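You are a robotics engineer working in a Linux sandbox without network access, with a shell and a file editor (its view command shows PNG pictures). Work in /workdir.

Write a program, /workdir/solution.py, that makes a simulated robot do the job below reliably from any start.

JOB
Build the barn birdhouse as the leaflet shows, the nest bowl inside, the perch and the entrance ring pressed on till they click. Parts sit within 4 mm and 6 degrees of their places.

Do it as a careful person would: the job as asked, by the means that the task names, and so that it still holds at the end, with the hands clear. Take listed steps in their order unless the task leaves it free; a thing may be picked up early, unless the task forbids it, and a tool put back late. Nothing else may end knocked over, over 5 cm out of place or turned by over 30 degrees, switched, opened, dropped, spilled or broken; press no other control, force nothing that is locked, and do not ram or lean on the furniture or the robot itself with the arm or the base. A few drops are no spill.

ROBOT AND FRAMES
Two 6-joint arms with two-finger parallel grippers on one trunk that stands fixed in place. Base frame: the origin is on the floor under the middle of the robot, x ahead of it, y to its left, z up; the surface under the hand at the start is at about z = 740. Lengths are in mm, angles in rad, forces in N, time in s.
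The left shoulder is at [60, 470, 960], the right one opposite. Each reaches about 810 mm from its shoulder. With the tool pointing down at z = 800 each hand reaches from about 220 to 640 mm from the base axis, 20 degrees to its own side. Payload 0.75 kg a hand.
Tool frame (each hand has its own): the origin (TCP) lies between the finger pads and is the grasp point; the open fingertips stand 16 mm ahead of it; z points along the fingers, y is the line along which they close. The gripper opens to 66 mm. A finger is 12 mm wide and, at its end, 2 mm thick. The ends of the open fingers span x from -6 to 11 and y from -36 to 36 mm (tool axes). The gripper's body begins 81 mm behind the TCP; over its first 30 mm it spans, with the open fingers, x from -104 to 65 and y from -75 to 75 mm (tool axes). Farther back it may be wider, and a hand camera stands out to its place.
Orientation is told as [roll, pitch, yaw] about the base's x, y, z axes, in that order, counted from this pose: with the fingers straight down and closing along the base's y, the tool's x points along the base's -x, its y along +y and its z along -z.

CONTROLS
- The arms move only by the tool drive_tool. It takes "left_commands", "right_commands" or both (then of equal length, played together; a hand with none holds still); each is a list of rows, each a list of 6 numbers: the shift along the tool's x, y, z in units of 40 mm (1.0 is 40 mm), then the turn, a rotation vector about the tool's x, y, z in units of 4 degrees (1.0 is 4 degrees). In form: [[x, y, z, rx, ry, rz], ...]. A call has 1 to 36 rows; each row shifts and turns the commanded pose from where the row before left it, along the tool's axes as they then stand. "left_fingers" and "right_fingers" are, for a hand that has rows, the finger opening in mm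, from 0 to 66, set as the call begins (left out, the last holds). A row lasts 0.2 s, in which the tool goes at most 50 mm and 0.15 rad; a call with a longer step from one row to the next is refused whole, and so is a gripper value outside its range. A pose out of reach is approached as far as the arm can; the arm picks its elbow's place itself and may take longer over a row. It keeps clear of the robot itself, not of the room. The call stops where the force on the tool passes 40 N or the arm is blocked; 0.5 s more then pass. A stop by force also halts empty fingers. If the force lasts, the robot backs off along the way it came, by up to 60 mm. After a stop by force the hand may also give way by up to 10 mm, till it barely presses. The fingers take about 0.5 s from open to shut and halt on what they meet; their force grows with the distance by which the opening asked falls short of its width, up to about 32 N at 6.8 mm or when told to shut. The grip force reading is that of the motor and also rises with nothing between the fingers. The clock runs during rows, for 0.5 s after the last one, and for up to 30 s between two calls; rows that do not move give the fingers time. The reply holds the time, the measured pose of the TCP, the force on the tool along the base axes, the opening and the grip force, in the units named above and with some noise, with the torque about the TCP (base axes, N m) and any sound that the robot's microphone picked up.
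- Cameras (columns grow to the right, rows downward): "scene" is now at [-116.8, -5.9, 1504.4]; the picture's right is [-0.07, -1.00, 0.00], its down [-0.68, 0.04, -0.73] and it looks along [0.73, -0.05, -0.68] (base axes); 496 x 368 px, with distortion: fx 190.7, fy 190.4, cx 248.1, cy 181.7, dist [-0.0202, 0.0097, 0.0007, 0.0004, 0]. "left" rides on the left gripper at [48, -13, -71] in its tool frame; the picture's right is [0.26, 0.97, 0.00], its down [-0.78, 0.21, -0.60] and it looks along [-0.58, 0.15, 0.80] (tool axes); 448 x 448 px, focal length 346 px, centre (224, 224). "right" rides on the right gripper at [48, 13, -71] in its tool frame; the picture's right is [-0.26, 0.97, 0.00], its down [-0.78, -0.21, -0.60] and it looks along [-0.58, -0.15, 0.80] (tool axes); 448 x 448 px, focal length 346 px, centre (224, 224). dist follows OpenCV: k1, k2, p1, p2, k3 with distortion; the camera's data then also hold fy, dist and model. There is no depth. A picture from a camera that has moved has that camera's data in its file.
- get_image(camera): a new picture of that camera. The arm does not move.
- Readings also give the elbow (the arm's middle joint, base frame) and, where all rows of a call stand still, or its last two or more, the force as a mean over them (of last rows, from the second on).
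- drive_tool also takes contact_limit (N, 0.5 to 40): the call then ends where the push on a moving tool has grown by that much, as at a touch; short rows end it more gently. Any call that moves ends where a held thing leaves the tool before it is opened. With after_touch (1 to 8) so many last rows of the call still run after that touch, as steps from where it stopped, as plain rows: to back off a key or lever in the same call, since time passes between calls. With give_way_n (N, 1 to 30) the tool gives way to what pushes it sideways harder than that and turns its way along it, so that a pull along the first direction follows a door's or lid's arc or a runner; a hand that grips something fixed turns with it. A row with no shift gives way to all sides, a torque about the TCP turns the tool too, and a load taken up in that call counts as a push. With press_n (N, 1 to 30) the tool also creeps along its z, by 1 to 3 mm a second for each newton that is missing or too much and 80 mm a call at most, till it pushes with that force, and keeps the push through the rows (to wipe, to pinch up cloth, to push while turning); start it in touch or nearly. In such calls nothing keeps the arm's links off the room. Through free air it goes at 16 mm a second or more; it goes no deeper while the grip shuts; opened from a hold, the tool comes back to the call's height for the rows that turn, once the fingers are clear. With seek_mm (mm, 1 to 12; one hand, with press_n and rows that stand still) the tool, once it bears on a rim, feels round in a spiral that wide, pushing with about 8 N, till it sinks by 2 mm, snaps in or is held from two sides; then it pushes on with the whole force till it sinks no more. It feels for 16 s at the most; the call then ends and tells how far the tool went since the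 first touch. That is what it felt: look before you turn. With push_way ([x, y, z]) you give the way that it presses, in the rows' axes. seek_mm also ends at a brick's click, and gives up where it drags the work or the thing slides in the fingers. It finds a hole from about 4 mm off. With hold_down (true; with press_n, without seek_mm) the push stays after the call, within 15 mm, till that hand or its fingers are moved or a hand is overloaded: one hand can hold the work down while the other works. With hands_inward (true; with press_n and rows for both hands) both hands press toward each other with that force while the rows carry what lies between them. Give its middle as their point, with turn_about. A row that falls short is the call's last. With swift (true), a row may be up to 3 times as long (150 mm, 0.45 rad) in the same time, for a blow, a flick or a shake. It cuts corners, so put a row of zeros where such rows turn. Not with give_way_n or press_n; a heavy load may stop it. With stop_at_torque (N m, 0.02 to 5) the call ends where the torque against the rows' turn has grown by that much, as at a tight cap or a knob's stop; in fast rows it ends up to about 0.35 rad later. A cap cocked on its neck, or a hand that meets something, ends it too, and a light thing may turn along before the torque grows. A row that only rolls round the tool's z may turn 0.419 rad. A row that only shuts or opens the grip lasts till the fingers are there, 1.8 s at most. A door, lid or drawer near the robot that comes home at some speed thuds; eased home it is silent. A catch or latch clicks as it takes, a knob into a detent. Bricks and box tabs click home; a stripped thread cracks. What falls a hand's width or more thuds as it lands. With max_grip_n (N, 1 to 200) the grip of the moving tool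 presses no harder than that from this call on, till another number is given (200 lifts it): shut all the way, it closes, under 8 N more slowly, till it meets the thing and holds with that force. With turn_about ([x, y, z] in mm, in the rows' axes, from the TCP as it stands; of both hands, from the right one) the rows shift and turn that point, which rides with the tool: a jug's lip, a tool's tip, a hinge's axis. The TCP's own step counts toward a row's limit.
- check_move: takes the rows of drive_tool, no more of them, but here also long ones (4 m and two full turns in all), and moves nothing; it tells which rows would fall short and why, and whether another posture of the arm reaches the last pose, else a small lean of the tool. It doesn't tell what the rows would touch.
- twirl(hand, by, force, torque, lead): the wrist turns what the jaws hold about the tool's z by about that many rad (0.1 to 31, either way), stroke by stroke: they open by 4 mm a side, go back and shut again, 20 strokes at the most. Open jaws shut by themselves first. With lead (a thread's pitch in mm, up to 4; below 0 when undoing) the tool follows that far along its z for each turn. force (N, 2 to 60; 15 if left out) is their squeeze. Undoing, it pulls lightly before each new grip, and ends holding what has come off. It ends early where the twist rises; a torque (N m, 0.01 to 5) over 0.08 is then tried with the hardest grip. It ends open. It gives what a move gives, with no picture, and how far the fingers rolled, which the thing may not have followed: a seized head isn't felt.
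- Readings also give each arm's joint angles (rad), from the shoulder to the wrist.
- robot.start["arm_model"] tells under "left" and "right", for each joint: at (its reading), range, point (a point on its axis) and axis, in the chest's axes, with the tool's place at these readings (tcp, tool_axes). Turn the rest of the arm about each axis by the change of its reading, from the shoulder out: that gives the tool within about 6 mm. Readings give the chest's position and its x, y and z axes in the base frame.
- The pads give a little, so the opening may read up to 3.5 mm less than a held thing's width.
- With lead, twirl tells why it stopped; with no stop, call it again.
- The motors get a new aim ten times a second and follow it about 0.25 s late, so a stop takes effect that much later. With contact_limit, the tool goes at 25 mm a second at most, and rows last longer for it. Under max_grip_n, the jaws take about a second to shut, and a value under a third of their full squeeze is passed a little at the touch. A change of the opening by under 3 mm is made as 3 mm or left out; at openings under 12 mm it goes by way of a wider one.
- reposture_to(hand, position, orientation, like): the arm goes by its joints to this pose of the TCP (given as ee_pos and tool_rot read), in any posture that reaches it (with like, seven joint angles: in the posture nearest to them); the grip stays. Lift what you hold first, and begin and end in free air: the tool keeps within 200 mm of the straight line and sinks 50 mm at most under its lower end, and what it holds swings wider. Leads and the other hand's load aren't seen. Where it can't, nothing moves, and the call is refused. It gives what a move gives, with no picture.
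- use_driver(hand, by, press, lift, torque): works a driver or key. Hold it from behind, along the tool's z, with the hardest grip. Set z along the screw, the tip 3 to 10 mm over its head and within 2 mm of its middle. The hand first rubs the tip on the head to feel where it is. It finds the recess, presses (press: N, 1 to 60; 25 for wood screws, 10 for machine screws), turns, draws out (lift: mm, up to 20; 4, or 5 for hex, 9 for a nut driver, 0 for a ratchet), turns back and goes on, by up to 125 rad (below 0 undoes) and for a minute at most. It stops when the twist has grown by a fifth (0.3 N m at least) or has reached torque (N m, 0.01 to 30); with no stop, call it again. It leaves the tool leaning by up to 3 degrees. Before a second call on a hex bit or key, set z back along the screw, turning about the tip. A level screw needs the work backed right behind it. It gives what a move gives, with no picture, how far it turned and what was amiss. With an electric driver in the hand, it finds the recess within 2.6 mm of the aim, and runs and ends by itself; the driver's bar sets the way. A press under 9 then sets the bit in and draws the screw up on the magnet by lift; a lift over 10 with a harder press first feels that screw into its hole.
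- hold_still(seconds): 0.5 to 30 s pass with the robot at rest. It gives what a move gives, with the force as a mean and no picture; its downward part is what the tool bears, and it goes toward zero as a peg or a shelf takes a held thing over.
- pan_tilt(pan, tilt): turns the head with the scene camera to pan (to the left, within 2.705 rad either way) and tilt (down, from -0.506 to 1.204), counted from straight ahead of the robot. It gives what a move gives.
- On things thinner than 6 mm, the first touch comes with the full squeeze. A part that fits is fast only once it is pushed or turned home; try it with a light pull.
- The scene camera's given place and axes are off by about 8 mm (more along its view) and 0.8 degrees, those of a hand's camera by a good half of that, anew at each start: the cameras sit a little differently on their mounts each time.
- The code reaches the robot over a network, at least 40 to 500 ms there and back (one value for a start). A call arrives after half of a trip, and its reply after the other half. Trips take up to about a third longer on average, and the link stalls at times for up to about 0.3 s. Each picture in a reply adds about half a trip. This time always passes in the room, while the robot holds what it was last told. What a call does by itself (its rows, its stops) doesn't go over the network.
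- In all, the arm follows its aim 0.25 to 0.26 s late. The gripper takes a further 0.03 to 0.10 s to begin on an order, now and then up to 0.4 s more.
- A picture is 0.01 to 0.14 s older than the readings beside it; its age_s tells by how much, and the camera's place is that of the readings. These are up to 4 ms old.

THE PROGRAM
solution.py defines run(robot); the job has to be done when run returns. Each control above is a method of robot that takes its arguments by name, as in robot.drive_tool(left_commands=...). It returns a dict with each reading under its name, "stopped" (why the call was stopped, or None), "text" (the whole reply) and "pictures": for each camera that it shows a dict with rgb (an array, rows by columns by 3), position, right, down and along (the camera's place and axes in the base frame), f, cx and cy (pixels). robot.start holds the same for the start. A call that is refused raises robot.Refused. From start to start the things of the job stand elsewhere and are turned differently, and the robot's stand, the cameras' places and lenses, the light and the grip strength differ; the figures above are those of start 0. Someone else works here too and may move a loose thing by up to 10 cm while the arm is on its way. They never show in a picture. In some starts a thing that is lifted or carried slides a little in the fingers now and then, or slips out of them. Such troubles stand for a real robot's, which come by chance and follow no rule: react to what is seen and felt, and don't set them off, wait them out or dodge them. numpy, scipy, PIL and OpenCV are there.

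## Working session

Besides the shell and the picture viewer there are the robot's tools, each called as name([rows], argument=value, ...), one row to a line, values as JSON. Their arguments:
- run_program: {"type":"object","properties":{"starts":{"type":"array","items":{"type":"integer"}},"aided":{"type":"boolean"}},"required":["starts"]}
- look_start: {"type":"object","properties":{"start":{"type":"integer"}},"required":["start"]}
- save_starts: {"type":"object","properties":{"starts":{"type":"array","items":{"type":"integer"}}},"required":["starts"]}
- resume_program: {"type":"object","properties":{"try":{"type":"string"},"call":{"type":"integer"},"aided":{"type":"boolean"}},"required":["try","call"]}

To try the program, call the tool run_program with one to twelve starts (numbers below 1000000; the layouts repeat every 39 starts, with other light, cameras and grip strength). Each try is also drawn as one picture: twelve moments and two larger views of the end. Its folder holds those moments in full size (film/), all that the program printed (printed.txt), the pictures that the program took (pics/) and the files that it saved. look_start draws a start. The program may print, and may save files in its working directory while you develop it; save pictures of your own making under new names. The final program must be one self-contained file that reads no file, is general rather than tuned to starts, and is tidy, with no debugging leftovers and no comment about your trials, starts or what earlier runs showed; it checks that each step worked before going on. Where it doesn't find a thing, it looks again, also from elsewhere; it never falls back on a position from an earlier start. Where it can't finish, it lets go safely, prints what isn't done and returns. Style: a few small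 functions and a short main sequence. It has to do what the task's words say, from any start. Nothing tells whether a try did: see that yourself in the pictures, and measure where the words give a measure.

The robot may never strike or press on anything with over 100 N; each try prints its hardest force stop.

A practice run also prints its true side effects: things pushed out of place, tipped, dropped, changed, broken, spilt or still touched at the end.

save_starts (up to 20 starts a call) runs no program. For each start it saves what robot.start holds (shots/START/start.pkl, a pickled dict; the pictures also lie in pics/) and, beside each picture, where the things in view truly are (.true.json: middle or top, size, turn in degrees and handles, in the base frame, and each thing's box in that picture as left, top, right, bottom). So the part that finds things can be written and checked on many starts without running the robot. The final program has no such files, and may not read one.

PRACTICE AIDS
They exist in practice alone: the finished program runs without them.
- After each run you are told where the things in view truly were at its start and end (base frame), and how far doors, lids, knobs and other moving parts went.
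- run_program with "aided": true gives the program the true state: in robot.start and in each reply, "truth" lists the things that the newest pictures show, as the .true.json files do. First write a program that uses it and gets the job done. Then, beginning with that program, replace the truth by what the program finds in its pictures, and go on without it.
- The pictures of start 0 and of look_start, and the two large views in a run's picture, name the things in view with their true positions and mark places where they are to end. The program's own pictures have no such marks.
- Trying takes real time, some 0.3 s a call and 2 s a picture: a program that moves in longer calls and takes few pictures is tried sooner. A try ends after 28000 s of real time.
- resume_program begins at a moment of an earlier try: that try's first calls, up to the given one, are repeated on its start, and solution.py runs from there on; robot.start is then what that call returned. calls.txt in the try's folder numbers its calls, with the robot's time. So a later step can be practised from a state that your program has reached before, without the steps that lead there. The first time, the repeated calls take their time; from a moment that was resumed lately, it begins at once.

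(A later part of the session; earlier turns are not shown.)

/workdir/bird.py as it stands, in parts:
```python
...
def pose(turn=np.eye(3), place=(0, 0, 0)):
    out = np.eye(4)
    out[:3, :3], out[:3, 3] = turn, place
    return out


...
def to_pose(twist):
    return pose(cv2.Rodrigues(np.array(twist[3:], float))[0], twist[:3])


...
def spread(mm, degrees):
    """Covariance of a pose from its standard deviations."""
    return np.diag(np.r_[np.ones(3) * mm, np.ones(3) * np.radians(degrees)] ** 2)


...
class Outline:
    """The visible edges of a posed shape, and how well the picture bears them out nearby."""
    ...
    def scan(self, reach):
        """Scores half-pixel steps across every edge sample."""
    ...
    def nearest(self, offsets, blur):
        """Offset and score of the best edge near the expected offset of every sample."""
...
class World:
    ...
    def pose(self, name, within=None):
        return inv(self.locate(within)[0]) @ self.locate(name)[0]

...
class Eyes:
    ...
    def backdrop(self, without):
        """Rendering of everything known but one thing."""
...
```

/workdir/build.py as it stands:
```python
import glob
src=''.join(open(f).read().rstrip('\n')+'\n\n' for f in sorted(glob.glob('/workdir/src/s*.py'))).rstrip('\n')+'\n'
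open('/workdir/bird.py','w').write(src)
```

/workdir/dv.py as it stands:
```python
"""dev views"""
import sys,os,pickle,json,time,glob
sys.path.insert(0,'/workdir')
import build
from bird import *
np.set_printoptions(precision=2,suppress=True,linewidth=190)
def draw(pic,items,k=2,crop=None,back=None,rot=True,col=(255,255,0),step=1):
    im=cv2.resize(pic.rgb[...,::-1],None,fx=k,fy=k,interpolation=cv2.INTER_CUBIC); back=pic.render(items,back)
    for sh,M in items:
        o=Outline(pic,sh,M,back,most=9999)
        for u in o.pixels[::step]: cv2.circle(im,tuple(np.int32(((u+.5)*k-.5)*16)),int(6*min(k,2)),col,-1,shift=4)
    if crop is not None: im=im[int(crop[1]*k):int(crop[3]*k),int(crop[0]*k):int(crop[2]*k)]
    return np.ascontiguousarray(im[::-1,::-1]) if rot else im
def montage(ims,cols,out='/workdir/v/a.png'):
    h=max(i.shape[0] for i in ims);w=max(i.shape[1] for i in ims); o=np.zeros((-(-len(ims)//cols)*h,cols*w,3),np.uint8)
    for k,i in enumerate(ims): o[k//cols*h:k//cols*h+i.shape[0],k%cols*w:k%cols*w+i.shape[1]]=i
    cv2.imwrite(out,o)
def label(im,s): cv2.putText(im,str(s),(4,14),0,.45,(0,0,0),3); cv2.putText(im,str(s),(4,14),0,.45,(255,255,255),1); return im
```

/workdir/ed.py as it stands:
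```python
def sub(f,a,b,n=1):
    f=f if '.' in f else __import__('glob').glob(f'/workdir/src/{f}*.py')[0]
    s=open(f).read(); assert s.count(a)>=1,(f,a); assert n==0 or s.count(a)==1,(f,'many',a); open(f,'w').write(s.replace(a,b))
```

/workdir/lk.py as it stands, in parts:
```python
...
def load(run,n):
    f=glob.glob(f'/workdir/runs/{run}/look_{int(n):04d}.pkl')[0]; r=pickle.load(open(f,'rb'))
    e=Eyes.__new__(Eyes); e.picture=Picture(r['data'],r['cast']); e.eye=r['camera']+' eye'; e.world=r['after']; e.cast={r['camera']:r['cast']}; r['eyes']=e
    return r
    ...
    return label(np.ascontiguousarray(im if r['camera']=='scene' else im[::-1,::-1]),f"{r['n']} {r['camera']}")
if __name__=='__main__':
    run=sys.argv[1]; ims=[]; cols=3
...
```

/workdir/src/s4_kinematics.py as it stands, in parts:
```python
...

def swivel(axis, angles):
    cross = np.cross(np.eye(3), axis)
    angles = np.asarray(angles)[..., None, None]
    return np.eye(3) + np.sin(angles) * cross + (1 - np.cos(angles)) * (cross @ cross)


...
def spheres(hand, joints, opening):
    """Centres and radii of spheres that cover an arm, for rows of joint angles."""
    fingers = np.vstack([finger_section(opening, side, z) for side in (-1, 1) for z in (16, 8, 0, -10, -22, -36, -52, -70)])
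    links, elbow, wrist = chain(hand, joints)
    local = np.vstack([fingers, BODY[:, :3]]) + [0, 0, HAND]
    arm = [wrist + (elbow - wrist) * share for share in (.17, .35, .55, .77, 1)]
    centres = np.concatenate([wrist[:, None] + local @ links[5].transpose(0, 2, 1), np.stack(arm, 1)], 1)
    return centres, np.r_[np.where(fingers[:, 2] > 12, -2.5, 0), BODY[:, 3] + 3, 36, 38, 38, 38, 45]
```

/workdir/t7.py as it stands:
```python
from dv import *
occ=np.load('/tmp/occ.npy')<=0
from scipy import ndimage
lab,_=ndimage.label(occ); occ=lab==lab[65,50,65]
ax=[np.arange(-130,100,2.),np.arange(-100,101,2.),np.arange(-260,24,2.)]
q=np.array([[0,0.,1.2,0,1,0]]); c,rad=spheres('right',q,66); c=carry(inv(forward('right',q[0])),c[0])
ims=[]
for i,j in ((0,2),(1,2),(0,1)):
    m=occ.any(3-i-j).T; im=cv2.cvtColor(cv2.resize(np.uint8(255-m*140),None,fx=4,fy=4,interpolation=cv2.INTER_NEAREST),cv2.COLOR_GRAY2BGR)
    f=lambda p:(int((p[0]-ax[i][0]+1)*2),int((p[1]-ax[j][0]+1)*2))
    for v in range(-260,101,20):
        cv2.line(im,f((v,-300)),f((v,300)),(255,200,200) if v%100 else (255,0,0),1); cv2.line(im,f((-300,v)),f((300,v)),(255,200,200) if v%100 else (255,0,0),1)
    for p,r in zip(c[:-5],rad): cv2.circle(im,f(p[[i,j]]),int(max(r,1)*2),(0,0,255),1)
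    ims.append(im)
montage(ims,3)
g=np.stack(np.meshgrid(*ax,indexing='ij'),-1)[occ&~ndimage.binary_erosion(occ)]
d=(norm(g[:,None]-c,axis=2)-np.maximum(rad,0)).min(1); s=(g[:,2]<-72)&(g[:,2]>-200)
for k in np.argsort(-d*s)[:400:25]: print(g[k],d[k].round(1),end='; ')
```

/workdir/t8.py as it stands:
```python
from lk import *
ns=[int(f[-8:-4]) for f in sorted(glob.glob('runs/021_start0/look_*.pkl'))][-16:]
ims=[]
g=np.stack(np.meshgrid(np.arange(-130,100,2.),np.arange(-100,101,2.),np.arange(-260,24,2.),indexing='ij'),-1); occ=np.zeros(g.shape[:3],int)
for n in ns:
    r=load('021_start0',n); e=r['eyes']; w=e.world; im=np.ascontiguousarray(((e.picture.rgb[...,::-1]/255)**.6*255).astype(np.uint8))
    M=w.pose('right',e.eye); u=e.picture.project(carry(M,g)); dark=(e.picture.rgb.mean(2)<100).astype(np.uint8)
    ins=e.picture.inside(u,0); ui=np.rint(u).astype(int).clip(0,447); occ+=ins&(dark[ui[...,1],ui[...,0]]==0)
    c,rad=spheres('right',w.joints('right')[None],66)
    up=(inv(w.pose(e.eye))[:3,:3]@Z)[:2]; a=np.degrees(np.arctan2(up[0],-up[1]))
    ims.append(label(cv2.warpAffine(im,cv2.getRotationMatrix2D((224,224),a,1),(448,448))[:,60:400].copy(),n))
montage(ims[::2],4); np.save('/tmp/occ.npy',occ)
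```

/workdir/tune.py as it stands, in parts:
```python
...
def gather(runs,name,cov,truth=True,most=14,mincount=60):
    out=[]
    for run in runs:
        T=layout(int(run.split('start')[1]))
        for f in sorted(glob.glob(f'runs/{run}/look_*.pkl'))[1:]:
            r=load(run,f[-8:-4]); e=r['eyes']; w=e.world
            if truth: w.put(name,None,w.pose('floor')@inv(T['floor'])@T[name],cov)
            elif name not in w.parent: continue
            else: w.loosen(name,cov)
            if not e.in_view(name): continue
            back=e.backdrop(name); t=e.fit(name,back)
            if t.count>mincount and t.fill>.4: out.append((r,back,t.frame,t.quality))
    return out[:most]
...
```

View /workdir/v/a.png

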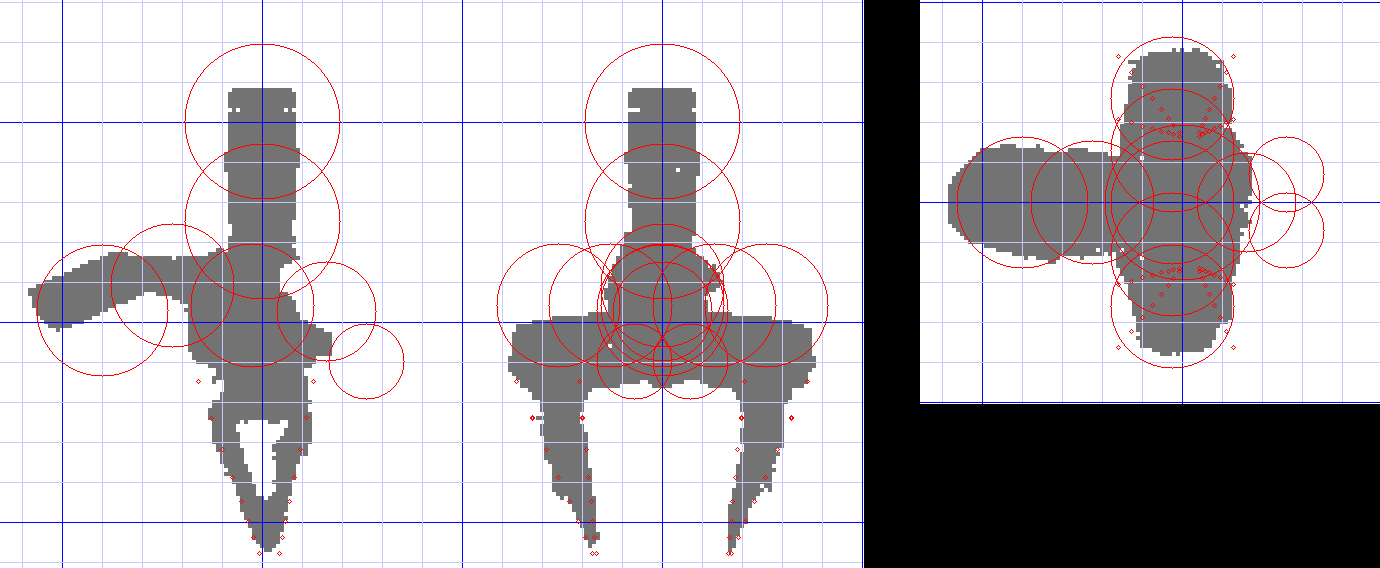

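```bash
cd /workdir && python - <<'E'
from ed import sub
s=open('src/s4_kinematics.py').read()
a=s.index('BODY = '); b=s.index('def swivel')
s=s[:a]+'''# Spheres (x, y, z, radius) round the gripper's rail, its camera housings and the wrist.
BODY = np.array([(x, y, -88, 22) for x in (-12, 10) for y in (-62, -37, -12, 12, 37, 62)] + [
    (x, y, z, 22) for x, z in ((-103, -112), (-78, -121), (-48, -121)) for y in (-14, 14)] + [
    (52, -14, -78, 19), (52, 14, -78, 19), (30, 0, -90, 20), (-6, 0, -118, 36), (0, 0, -160, 37), (0, 0, -200, 38)], float)


'''+s[b:]
s=s.replace('BODY[:, 3] + 3','BODY[:, 3]')
open('src/s4_kinematics.py','w').write(s)
E
sed -i 's/mean(2)<100/mean(2)<122/' t8.py; python t8.py; sed -i 's/npy.)<=0/npy'"'"')<=1/' t7.py; python t7.py
```

```text
[-42.   2. -90.] 9.7; [-42.   6. -94.] 6.8; [-40. -16. -94.] 6.2; [-38. -20. -92.] 5.5; [-36. -24. -86.] 4.9; [-36. -26. -90.] 4.5; [-38.  14. -90.] 4.2; [ 42.  32. -88.] 3.9; [-36.  18. -82.] 3.5; [ -66.   36. -118.] 3.2; [-34.  22. -82.] 2.9; [-36.  18. -88.] 2.7; [-32.   2. -78.] 2.5; [-36.  16. -88.] 2.3; [ -30.   30. -122.] 2.1; [-34.  -8. -80.] 1.7; 
```

View /workdir/v/a.png

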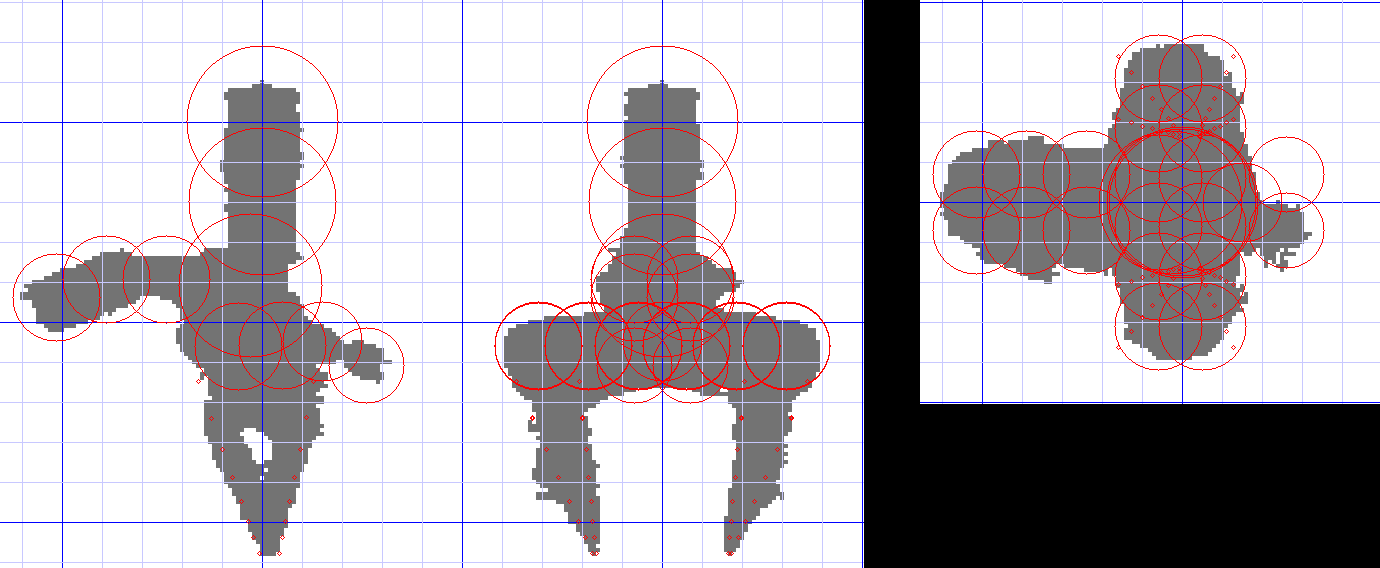

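```bash
cd /workdir && cat > refit.py <<'E'
"""refit.py: multi-view refinement of shape parameters. groups = lists of (run,n)"""
from lk import *
import re
def views(run,name):
    """groups of pictures in which the part stood still"""
    gs={}; last=None
    fs=sorted(glob.glob(f'runs/{run}/look_*.pkl')); final=pickle.load(open(fs[-1],'rb'))['after']; k=0; prev=None; pn=0
    for f in fs:
        r=pickle.load(open(f,'rb')); w=r['after']
        if r['camera']=='scene' or name not in w.parent: continue
        par=w.parent[name]
        if par!=prev or par in HANDS and r['n']>pn+1: k+=1
        prev=par; pn=r['n']
        if any(x[0]==name and x[2] for x in r['fits']) and r['n']>33: gs.setdefault(k,[]).append(r['n'])
    return [[(run,n) for n in g] for g in gs.values() if len(g)>1]
def refine(name,make,p,groups,rounds=3,most=8,show_=False,prior=2):
    p=np.array(p,float); p0=p.copy(); G=[]
    for g in groups:
        if len(g)>most: g=[g[i] for i in np.linspace(0,len(g)-1,most).astype(int)]
        rs=[load(*x) for x in g]; w=rs[-1]['after']; V=[]
        for r in rs:
            w2=copy.copy(w); w2.read=r['after'].read; e=r['eyes']
            view=inv(r['after'].pose(e.eye,'floor'))@inv(w.pose('floor')) if w.parent[name]=='floor' else inv(w2.pose(e.eye))
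            V.append((e.picture,view,e.backdrop(name)))
        G.append([w.pose(name),V])
    for it in range(rounds):
        S=make(p); dS=[(make(p+1e-4*np.eye(len(p))[i]).edges[:,0]-S.edges[:,0])/1e-4 for i in range(len(p))]
        N=len(p)+6*len(G); A=np.zeros((N,N)); b=np.zeros(N); E=[]
        A[:len(p),:len(p)]+=np.eye(len(p))/prior**2; b[:len(p)]+=(p0-p)/prior**2
        for k,(F,V) in enumerate(G):
            sl=slice(len(p)+6*k,len(p)+6*k+6); A[sl,sl]+=inv(spread(5,3))
            for pic,view,back in V:
                o=Outline(pic,S,view@F,back,most=9999)
                if o.count<8: continue
                idx=np.argmin(norm(o.points[:,None]-S.edges[:,0],axis=2),1); o.scan(6); blur=[2.5,1.5,1,1,1,1][it]
                found,score=o.nearest(np.zeros(o.count),blur); err=np.hypot(.35,.17*346/o.depth); wt=np.minimum(score*2,1)/(1+(found/err/blur/1.2)**2)**2/err**2
                J=np.zeros((o.count,N)); J[:,sl]=o.slope
                for i in range(len(p)): J[:,i]=(o.slope[:,:3]*dS[i][idx]).sum(1)
                wt/=max(1,(wt*err**2).sum()/40); A+=J.T@(J*wt[:,None]); b+=J.T@(wt*found); E.append(np.abs(found[score>.3]))
        d=np.linalg.solve(A,b); p+=d[:len(p)]
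        for k,g in enumerate(G): g[0]=g[0]@to_pose(d[len(p)+6*k:len(p)+6*k+6])
    print(name,'p',p,'sd',np.sqrt(np.diag(inv(A)))[:len(p)],'med',np.median(np.concatenate(E)).round(2),len(G))
    return p
def scaled(name):
    def make(p):
        S=copy.deepcopy(SHAPES[name]); k=1+np.array(p)/100
        S.faces=[([l*k for l in loops],c) for loops,c in S.faces]; S.edges[:,0]*=k; return S
    return make
if __name__=='__main__':
    for name in sys.argv[1:]:
        name=name.replace('_',' '); gs=sum([views(r,name) for r in ('020_start33','020_start0','020_start2')],[])
        refine(name,scaled(name),[0,0,0],gs[:14],rounds=4,most=6,prior=5)
E
(python refit.py hat cupola vane beam bowl perch > /tmp/a.txt 2>&1 & python refit.py ring first_panel far_wall front_gable > /tmp/b.txt 2>&1; wait; cat /tmp/a.txt /tmp/b.txt); python lk.py 020_start2 252@hat 254@hat 020_start33 477@hat 491@hat 505@hat 506@hat c=3
```

```text
hat p [-0.47 -0.08  0.02] sd [0.07 0.08 0.21] med 0.35 8
cupola p [-0.53 -0.07 -0.87] sd [0.11 0.14 0.19] med 0.3 6
vane p [-0.19 -3.4  -0.27] sd [0.13 0.48 0.18] med 0.36 7
beam p [-1.29 -0.22 -0.73] sd [0.12 0.05 0.14] med 0.27 14
bowl p [ 0.98  0.96 -1.07] sd [0.12 0.13 0.45] med 0.23 4
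perch p [1.19 0.66 0.51] sd [1.02 0.27 0.18] med 0.31 4
ring p [0.22 0.54 0.86] sd [0.09 0.12 0.44] med 0.25 4
first panel p [ 0.33 -2.27 -0.31] sd [0.05 0.25 0.13] med 0.21 14
far wall p [-0.16 -2.51 -0.23] sd [0.06 0.25 0.07] med 0.22 14
front gable p [ 0.01 -0.6  -0.04] sd [0.04 0.27 0.06] med 0.25 12
```

View /workdir/v/a.png

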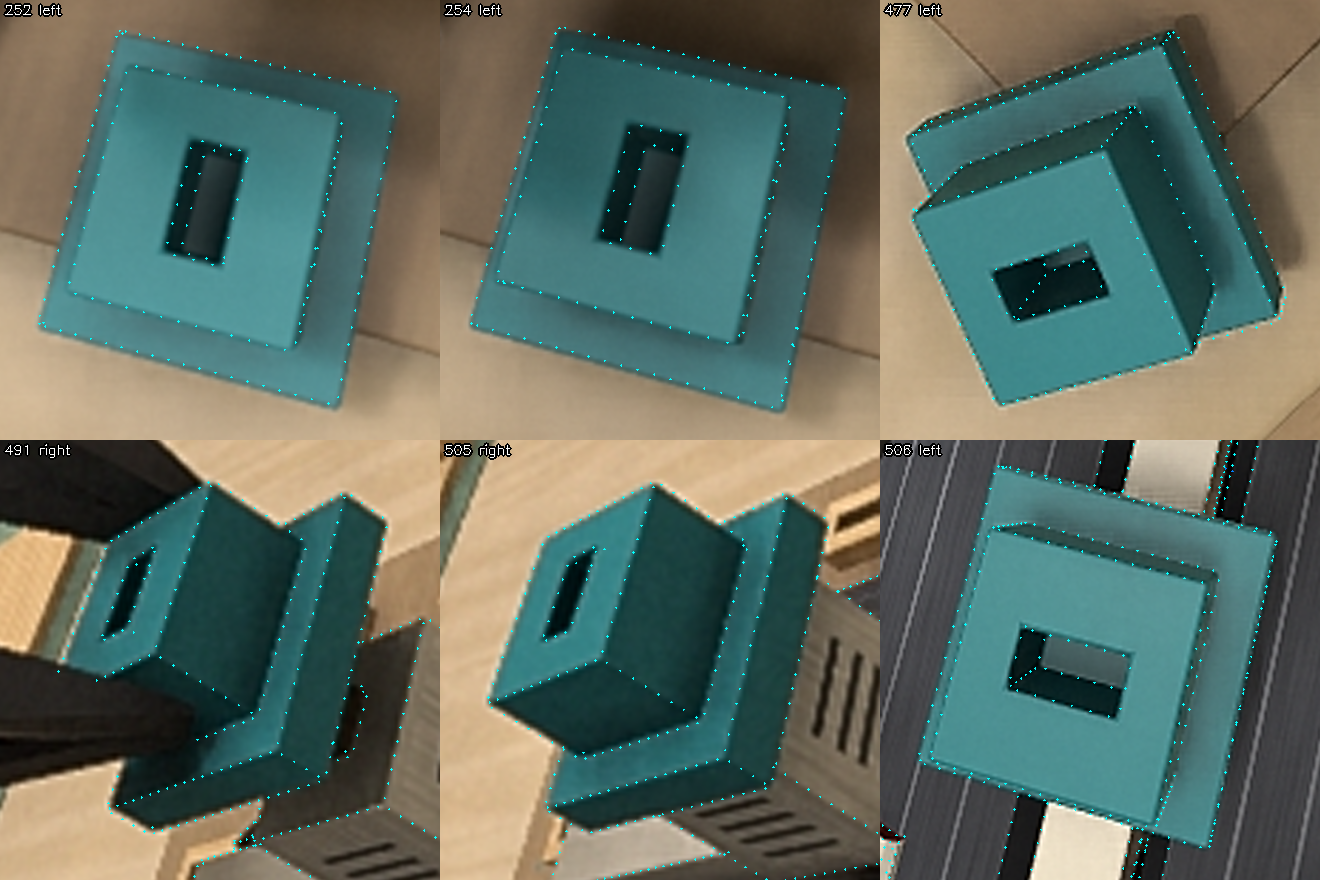

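```bash
cd /workdir && ls && wc -l src/*.py && python build.py && cat whole.py
```

```text
__pycache__
bird.py
build.py
dev.py
devrun.py
dv.py
ed.py
kin.py
ld.py
lg.sh
lk.py
pics
plan39.py
refit.py
runs
shapes0.py
shots
solution.py
src
st.py
start0
t1.py
t2.py
t3.py
t4.py
t5.py
t6.py
t7.py
t8.py
tab.py
tab2.py
tr.py
tune.py
up.py
v
vis0.py
whole.py
   77 src/s1_geometry.py
  232 src/s2_shapes.py
  220 src/s3_vision.py
   72 src/s4_kinematics.py
  137 src/s5_world.py
  187 src/s6_arm.py
  160 src/s7_eyes.py
  223 src/s8_plan.py
  106 src/s9_scout.py
  397 src/sa_build.py
 1811 total
import sys; sys.path.insert(0,'/workdir')
from devrun import *
def run(robot):
    r=begin(robot); b=Builder(r)
    try:
        b.survey(); checkpoint(b,'survey')
        for name in PARTS:
            b.mount(name); checkpoint(b,name)
        b.return_board()
        for a in b.arms.values(): a.park()
        print('ALL DONE')
    except Exception as e: log(traceback.format_exc()); print('FAILED',repr(e))
```

```bash
cd /workdir && cat src/s1*.py src/s2*.py
```

```text
"""Builds the barn birdhouse with two arms and their hand cameras."""
import contextlib
import copy
import functools
import heapq
import itertools

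import cv2
import numpy as np
from scipy.spatial.transform import Rotation

# ---------------------------------------------------------------- geometry

EYE = np.eye(4)
X, Y, Z = np.eye(3)
norm = np.linalg.norm
inv = np.linalg.inv


class Trouble(Exception):
    """A step did not work out."""


def pose(turn=np.eye(3), place=(0, 0, 0)):
    out = np.eye(4)
    out[:3, :3], out[:3, 3] = turn, place
    return out


def shift(*place):
    return pose(place=np.hstack(place))


def spin(axis, degrees):
    return pose(Rotation.from_rotvec(np.radians(degrees) * unit(axis)).as_matrix())


def unit(vector):
    return np.asarray(vector, float) / (norm(vector, axis=-1, keepdims=True) + 1e-12)


def carry(frame, points):
    return np.asarray(points, float) @ frame[:3, :3].T + frame[:3, 3]


def to_pose(twist):
    return pose(cv2.Rodrigues(np.array(twist[3:], float))[0], twist[:3])


def to_twist(frame):
    return np.r_[frame[:3, 3], Rotation.from_matrix(frame[:3, :3]).as_rotvec()]


def about(point, motion):
    return shift(point) @ motion @ shift(-np.asarray(point, float))


def adjoint(frame):
    """Maps a small motion given in the frame to the same motion in its parent."""
    turn = frame[:3, :3]
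    return np.block([[turn, np.cross(frame[:3, 3], turn.T).T], [np.zeros((3, 3)), turn]])


def gap(first, second):
    """Distance (mm) and angle (degrees) between two poses."""
    twist = to_twist(inv(first) @ second)
    return norm(twist[:3]), np.degrees(norm(twist[3:]))


def between(first, second, share):
    return first @ to_pose(to_twist(inv(first) @ second) * share)


def spread(mm, degrees):
    """Covariance of a pose from its standard deviations."""
    return np.diag(np.r_[np.ones(3) * mm, np.ones(3) * np.radians(degrees)] ** 2)


# ---------------------------------------------------------------- the kit's shapes

UPRIGHT = spin(X, 90)
SLOPE = 30
EAVE = np.array([58, 105.4])
UPHILL = np.array([-np.cos(np.radians(SLOPE)), np.sin(np.radians(SLOPE))])
OUTWARD = np.array([UPHILL[1], -UPHILL[0]])
NOTCH, HOLE, PEG, TAB = 123.5, 88.3, 46.3, 12.6


def rect(width, height, x=0, y=0):
    return np.array([[-1, -1], [1, -1], [1, 1], [-1, 1]]) * [width / 2, height / 2] + [x, y]


def circle(radius, x=0, y=0, corners=28):
    angle = np.arange(corners) * 2 * np.pi / corners
    return np.c_[x + radius * np.cos(angle), y + radius * np.sin(angle)]


def mirrored(half):
    return np.vstack([half, (np.array(half) * [-1, 1])[::-1]])


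def level(outline, z):
    return np.c_[outline, np.full(len(outline), float(z))]


class Shape:
    """Painted faces and sampled edges for the cameras, boxes for clearance."""

    def __init__(self, *boxes):
        self.faces, self.edges = [], np.zeros((0, 3, 3))
        self.boxes = np.array(boxes, float).reshape(-1, 2, 3)

    def edge(self, start, end, facing=np.zeros(3)):
        count = max(1, round(norm(end - start) / 2))
        points = start + np.outer((np.arange(count) + .5) / count, end - start)
        rows = np.stack(np.broadcast_arrays(points, unit(end - start), facing), 1)
        self.edges = np.concatenate([self.edges, rows])

    def loop(self, corners):
        for start, end in zip(corners, np.roll(corners, -1, 0)):
            self.edge(start, end)
        return self

    def face(self, outline, z, paint, frame=EYE, holes=()):
        loops = [carry(frame, level(loop, z)) for loop in [outline, *holes]]
        self.faces.append((loops, paint))
        for corners in loops:
            self.loop(corners)
        return self

    def skirt(self, low, high, paint, frame=EYE):
        low, high = carry(frame, low), carry(frame, high)
        for i in range(len(low)):
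            self.faces.append(([np.array([low[i - 1], low[i], high[i], high[i - 1]])], paint))
            before, after = unit(low[i - 1] - low[i - 2]), unit(low[i] - low[i - 1])
            rounded = before @ after > .9
            facing = unit(np.cross(before + after, high[i - 1] - low[i - 1]))
            self.edge(low[i - 1], high[i - 1], facing * rounded)
        return self

    def prism(self, outline, z0, z1, paint, side=None, frame=EYE, holes=(), ends=((), ())):
        self.face(outline, z0, paint, frame, [*holes, *ends[0]])
        self.face(outline, z1, paint, frame, [*holes, *ends[1]])
        for loop in [outline, *holes]:
            self.skirt(level(loop, z0), level(loop, z1), side or paint, frame)
        return self

    def pit(self, outline, z0, z1, paint):
        return self.skirt(level(outline, z0), level(outline, z1), paint).face(outline, z1, paint)

    def decal(self, outline, paint, layer=1, holes=()):
        for side in (-1, 1):
            self.face(outline, side * (4 + .03 * layer), paint, UPRIGHT, holes)
        return self

    def hull(self):
        """Points on the boxes' surfaces, to test the clearance of a carried part."""
        grids = [itertools.product(*[np.linspace(a, b, 2 + int((b - a) / 14)) for a, b in box.T])
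                 for box in self.boxes]
        return np.array(list(itertools.chain(*grids)))


def floor_shape():
    slots = [rect(72.7, 8.7, 0, s * 54) for s in (-1, 1)] + [rect(8.7, 56.7, s * 54) for s in (-1, 1)]
    shape = Shape([(-80, -100, -26), (80, 80, 0)])
    lawn, seat = rect(160, 180, 0, -10), circle(22.6)
    shape.face(lawn, 0, "green", holes=slots + [seat]).pit(lawn, 0, -26, "wood")
    for slot in slots:
        shape.pit(slot, 0, -13, "shade")
    shape.pit(seat, 0, -14, "wood").face(rect(100, 100), .03, "wood", holes=[seat])
    return shape.face(rect(32, 41.6, 0, -79.2), .03, "wood")


def wall_shape():
    outline = mirrored([(27, -TAB), (28, 1 - TAB), (28, 0), (49.5, 0), (49.5, 103.5)])
    shape = Shape([(-49.5, -4, 0), (49.5, 4, 103.5)], [(-28, -4, -TAB), (28, 4, 0)])
    shape.prism(outline, -4, 4, "red", "white", UPRIGHT).decal(rect(35, 35, 0, 60.4), "white")
    for a in (-1, 1):
        shape.decal(rect(4.2, 103.5, a * 47.4, 51.75), "white")
        for b in (-1, 1):
            shape.decal(rect(14, 14, a * 8, 60.4 + b * 8), "navy", 2)
    return shape


def gable_shape(front):
    roof = [(0, 0), (17, 0), (17, 10), (18, 11), (31.7, 11), (32.7, 10), (32.7, 0), (58.3, 0)]
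    half = [(35, -TAB), (36, 1 - TAB), (36, 0), (58, 0)]
    half += [EAVE + s * UPHILL + h * OUTWARD for s, h in roof] + [(7.5, NOTCH)]
    boxes = [[(-58, -4, 0), (58, 4, 108)], [(-36, -4, -TAB), (36, 4, 0)], [(-48, -4, 108), (48, 4, NOTCH)],
             [(7.5, -4, NOTCH), (40, 4, 133)], [(-40, -4, NOTCH), (-7.5, 4, 133)]]
    if front:
        boxes += [[(-16, -10, HOLE - 16), (16, -4, HOLE + 16)], [(-3, -13, PEG - 3), (3, -4, PEG + 3)]]
    holes = [circle(14, 0, HOLE)] if front else []
    shape = Shape(*boxes).prism(mirrored(half), -4, 4, "red", "white", UPRIGHT, holes)
    for side in (-1, 1):
        shape.decal(rect(4.6, 104, side * 55.7, 52), "white")
    if front:
        shape.prism(circle(17.1, 0, HOLE), 4.03, 10, "wood", frame=UPRIGHT, holes=holes)
        shape.prism(circle(3, 0, PEG, 16), 4.03, 12.8, "wood", frame=UPRIGHT)
    return shape


def panel_shape():
    holes = [rect(9.7, 16.3, side * 54.2, 4.2) for side in (-1, 1)]
    return Shape([(-76, -4, -37), (76, 4, 37)]).prism(rect(152, 74), -4, 4, "navy", None, UPRIGHT, holes)


def beam_shape():
    shape = Shape([(-7, -76, 0), (7, 76, 24)], [(-7, -49, -4), (7, 49, 0)], [(-5, -5, 24), (5, 5, 35)])
    shape.prism(rect(14, 152), 0, 24, "white").pit(rect(14, 98), 0, -4, "white")
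    return shape.prism(rect(10, 10), 24.03, 35, "wood")


def cupola_shape():
    socket = rect(10.8, 10.8)
    shape = Shape([(-14, -14, 0), (14, 14, 28)], [(-5, -5, 28), (5, 5, 35)])
    shape.prism(rect(28, 28), 0, 28, "white", ends=([socket], [])).pit(socket, 0, 11, "shade")
    return shape.prism(rect(10, 10), 28.03, 35, "wood")


def hat_shape():
    socket, slot = rect(10.6, 10.6), rect(12.8, 6.6)
    shape = Shape([(-19, -19, 0), (19, 19, 7.5)], [(-13, -13, 7.5), (13, 13, 23.5)])
    shape.prism(rect(38, 38), 0, 7.5, "teal", ends=([socket], [])).pit(socket, 0, 7.5, "deep")
    shape.prism(rect(26, 26), 7.53, 23.5, "teal", ends=([], [slot]))
    return shape.pit(slot, 23.5, 10.5, "deep")


def vane_shape():
    outline = [(4.2, -12.7), (6, -10.9), (6, 0), (9, 0), (9, 3.7), (7, 6.7), (16.5, 14.8), (17.8, 29),
               (23.6, 31.7), (16.7, 40.3), (11.5, 40.5), (7, 33), (4.2, 23.5), (-6, 24), (-13, 33),
               (-17.5, 38.7), (-25.4, 32.5), (-23.7, 18.3), (-14.8, 13.4), (-7, 6.7), (-9, 3.7), (-9, 0),
               (-6, 0), (-6, -10.9), (-4.2, -12.7)]
    shape = Shape([(-25, -3, 13), (23, 3, 40)], [(-9, -3, 0), (9, 3, 13)], [(-6, -3, -12.7), (6, 3, 0)])
    return shape.prism(np.array(outline), -3, 3, "yellow", frame=UPRIGHT)


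def ring_shape():
    shape = Shape([(-24, -10, -6), (24, 10, 6)], [(-10, -24, -6), (10, 24, 6)], [(-18, -18, -6), (18, 18, 6)])
    return shape.prism(circle(24), -6, 6, "white", holes=[circle(17.3)])


def perch_shape():
    rim, socket, cap = circle(6.5, corners=20), circle(3.3, corners=16), circle(5, corners=20)
    shape = Shape([(-6, -6, -18), (6, 6, 18)]).face(rim, -18, "yellow", holes=[socket])
    shape.skirt(level(rim, -18), level(rim, 16.5), "yellow").pit(socket, -18, -8, "ochre")
    return shape.skirt(level(rim, 16.5), level(cap, 18), "yellow").face(cap, 18, "yellow")


def bowl_shape():
    foot, rim, lining = circle(21.3), circle(27.8), circle(18.7)
    shape = Shape([(-26, -12, 13), (26, 12, 34)], [(-12, -26, 13), (12, 26, 34)], [(-20, -20, 0), (20, 20, 34)])
    shape.faces += Shape().skirt(level(lining, 5), level(rim * .96, 34.3), "brown").faces
    shape.skirt(level(foot, 13), level(foot, 0), "brown").face(lining, 5, "lining")
    return shape.skirt(level(foot, 13), level(rim, 34.3), "brown").loop(level(rim, 34.3))


def finger_section(opening, side, z):
    """The four corners of a finger's cross-section at z in the tool's frame."""
    share = (16 - z) / 51
    back, front, inner, outer = np.array([-1.2, 8.8, 0, 1.8]) + share * np.array([-18.2, 10.1, 4.9, 22.6])
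    corners = np.array([(back, inner), (front, inner), (front, outer), (back, outer)])
    return level((corners + [0, opening / 2]) * [1, side], z)


def fingers_shape(opening):
    shape = Shape()
    for side in (-1, 1):
        tip, middle, root = [finger_section(opening, side, z) for z in (16, -30, -62)]
        shape.skirt(tip, middle, "black").face(tip[:, :2], 16, "black")
        shape.faces += Shape().skirt(middle, root, "black").faces
    return shape


def board_shape():
    """The project board with its racks, and the leaflet behind it."""
    shape = Shape([(-170, -400, -6), (170, 400, 0)]).face(rect(340, 800), 0, "board")
    for name, size in RACKS.items():
        x, y = RACKED[name][:2, 3]
        shape.prism(rect(*size, x, y), .03, 12, "wood")
        shape.boxes = np.r_[shape.boxes, [level(rect(*size, x, y), 0)[[0, 2]] + [[0, 0, 0], [0, 0, 12]]]]
    steps = [[(near + 28 * k, -20 - half, 67 * k - 6), (400, half - 20, 67 * k + 61)]
             for k in range(4) for near, half in ((200, 230), (218, 310))]
    shape.boxes = np.r_[shape.boxes, steps]
    return shape


def stock_shape():
    """Walls and gables as they stand in their racks."""
    shape = Shape()
    for name in ("near wall", "far wall", "flower gable", "front gable"):
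        part, frame = SHAPES[name], RACKED[name]
        shape.faces += [([carry(frame, loop) for loop in loops], paint) for loops, paint in part.faces]
        shape.edges = np.r_[shape.edges, part.edges @ frame[:3, :3].T + np.outer([1, 0, 0], frame[:3, 3])]
    return shape


TABLE, BOARD = 740, 746
RACKED = {name: shift(x, y, z) @ spin(Z, yaw) for name, x, y, z, yaw in [
    ("far wall", 30, 322, TAB, -90), ("near wall", 30, 178, TAB, -90),
    ("flower gable", 130, 325, TAB, -90), ("front gable", 130, 180, TAB, -90),
    ("first panel", 60, -255, 37, -90), ("second panel", 130, -255, 37, -90), ("vane", -25, -202, 12.7, 90)]}
RACKS = {"far wall": (20, 68), "near wall": (20, 68), "flower gable": (20, 84), "front gable": (20, 84),
         "first panel": (20, 164), "second panel": (20, 164), "vane": (18, 24)}
SHAPES = {
    "floor": floor_shape(), "bowl": bowl_shape(), "far wall": wall_shape(), "near wall": wall_shape(),
    "flower gable": gable_shape(False), "front gable": gable_shape(True), "perch": perch_shape(),
    "ring": ring_shape(), "beam": beam_shape(), "first panel": panel_shape(), "second panel": panel_shape(),
    "cupola": cupola_shape(), "hat": hat_shape(), "vane": vane_shape(), "board": board_shape()}
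```

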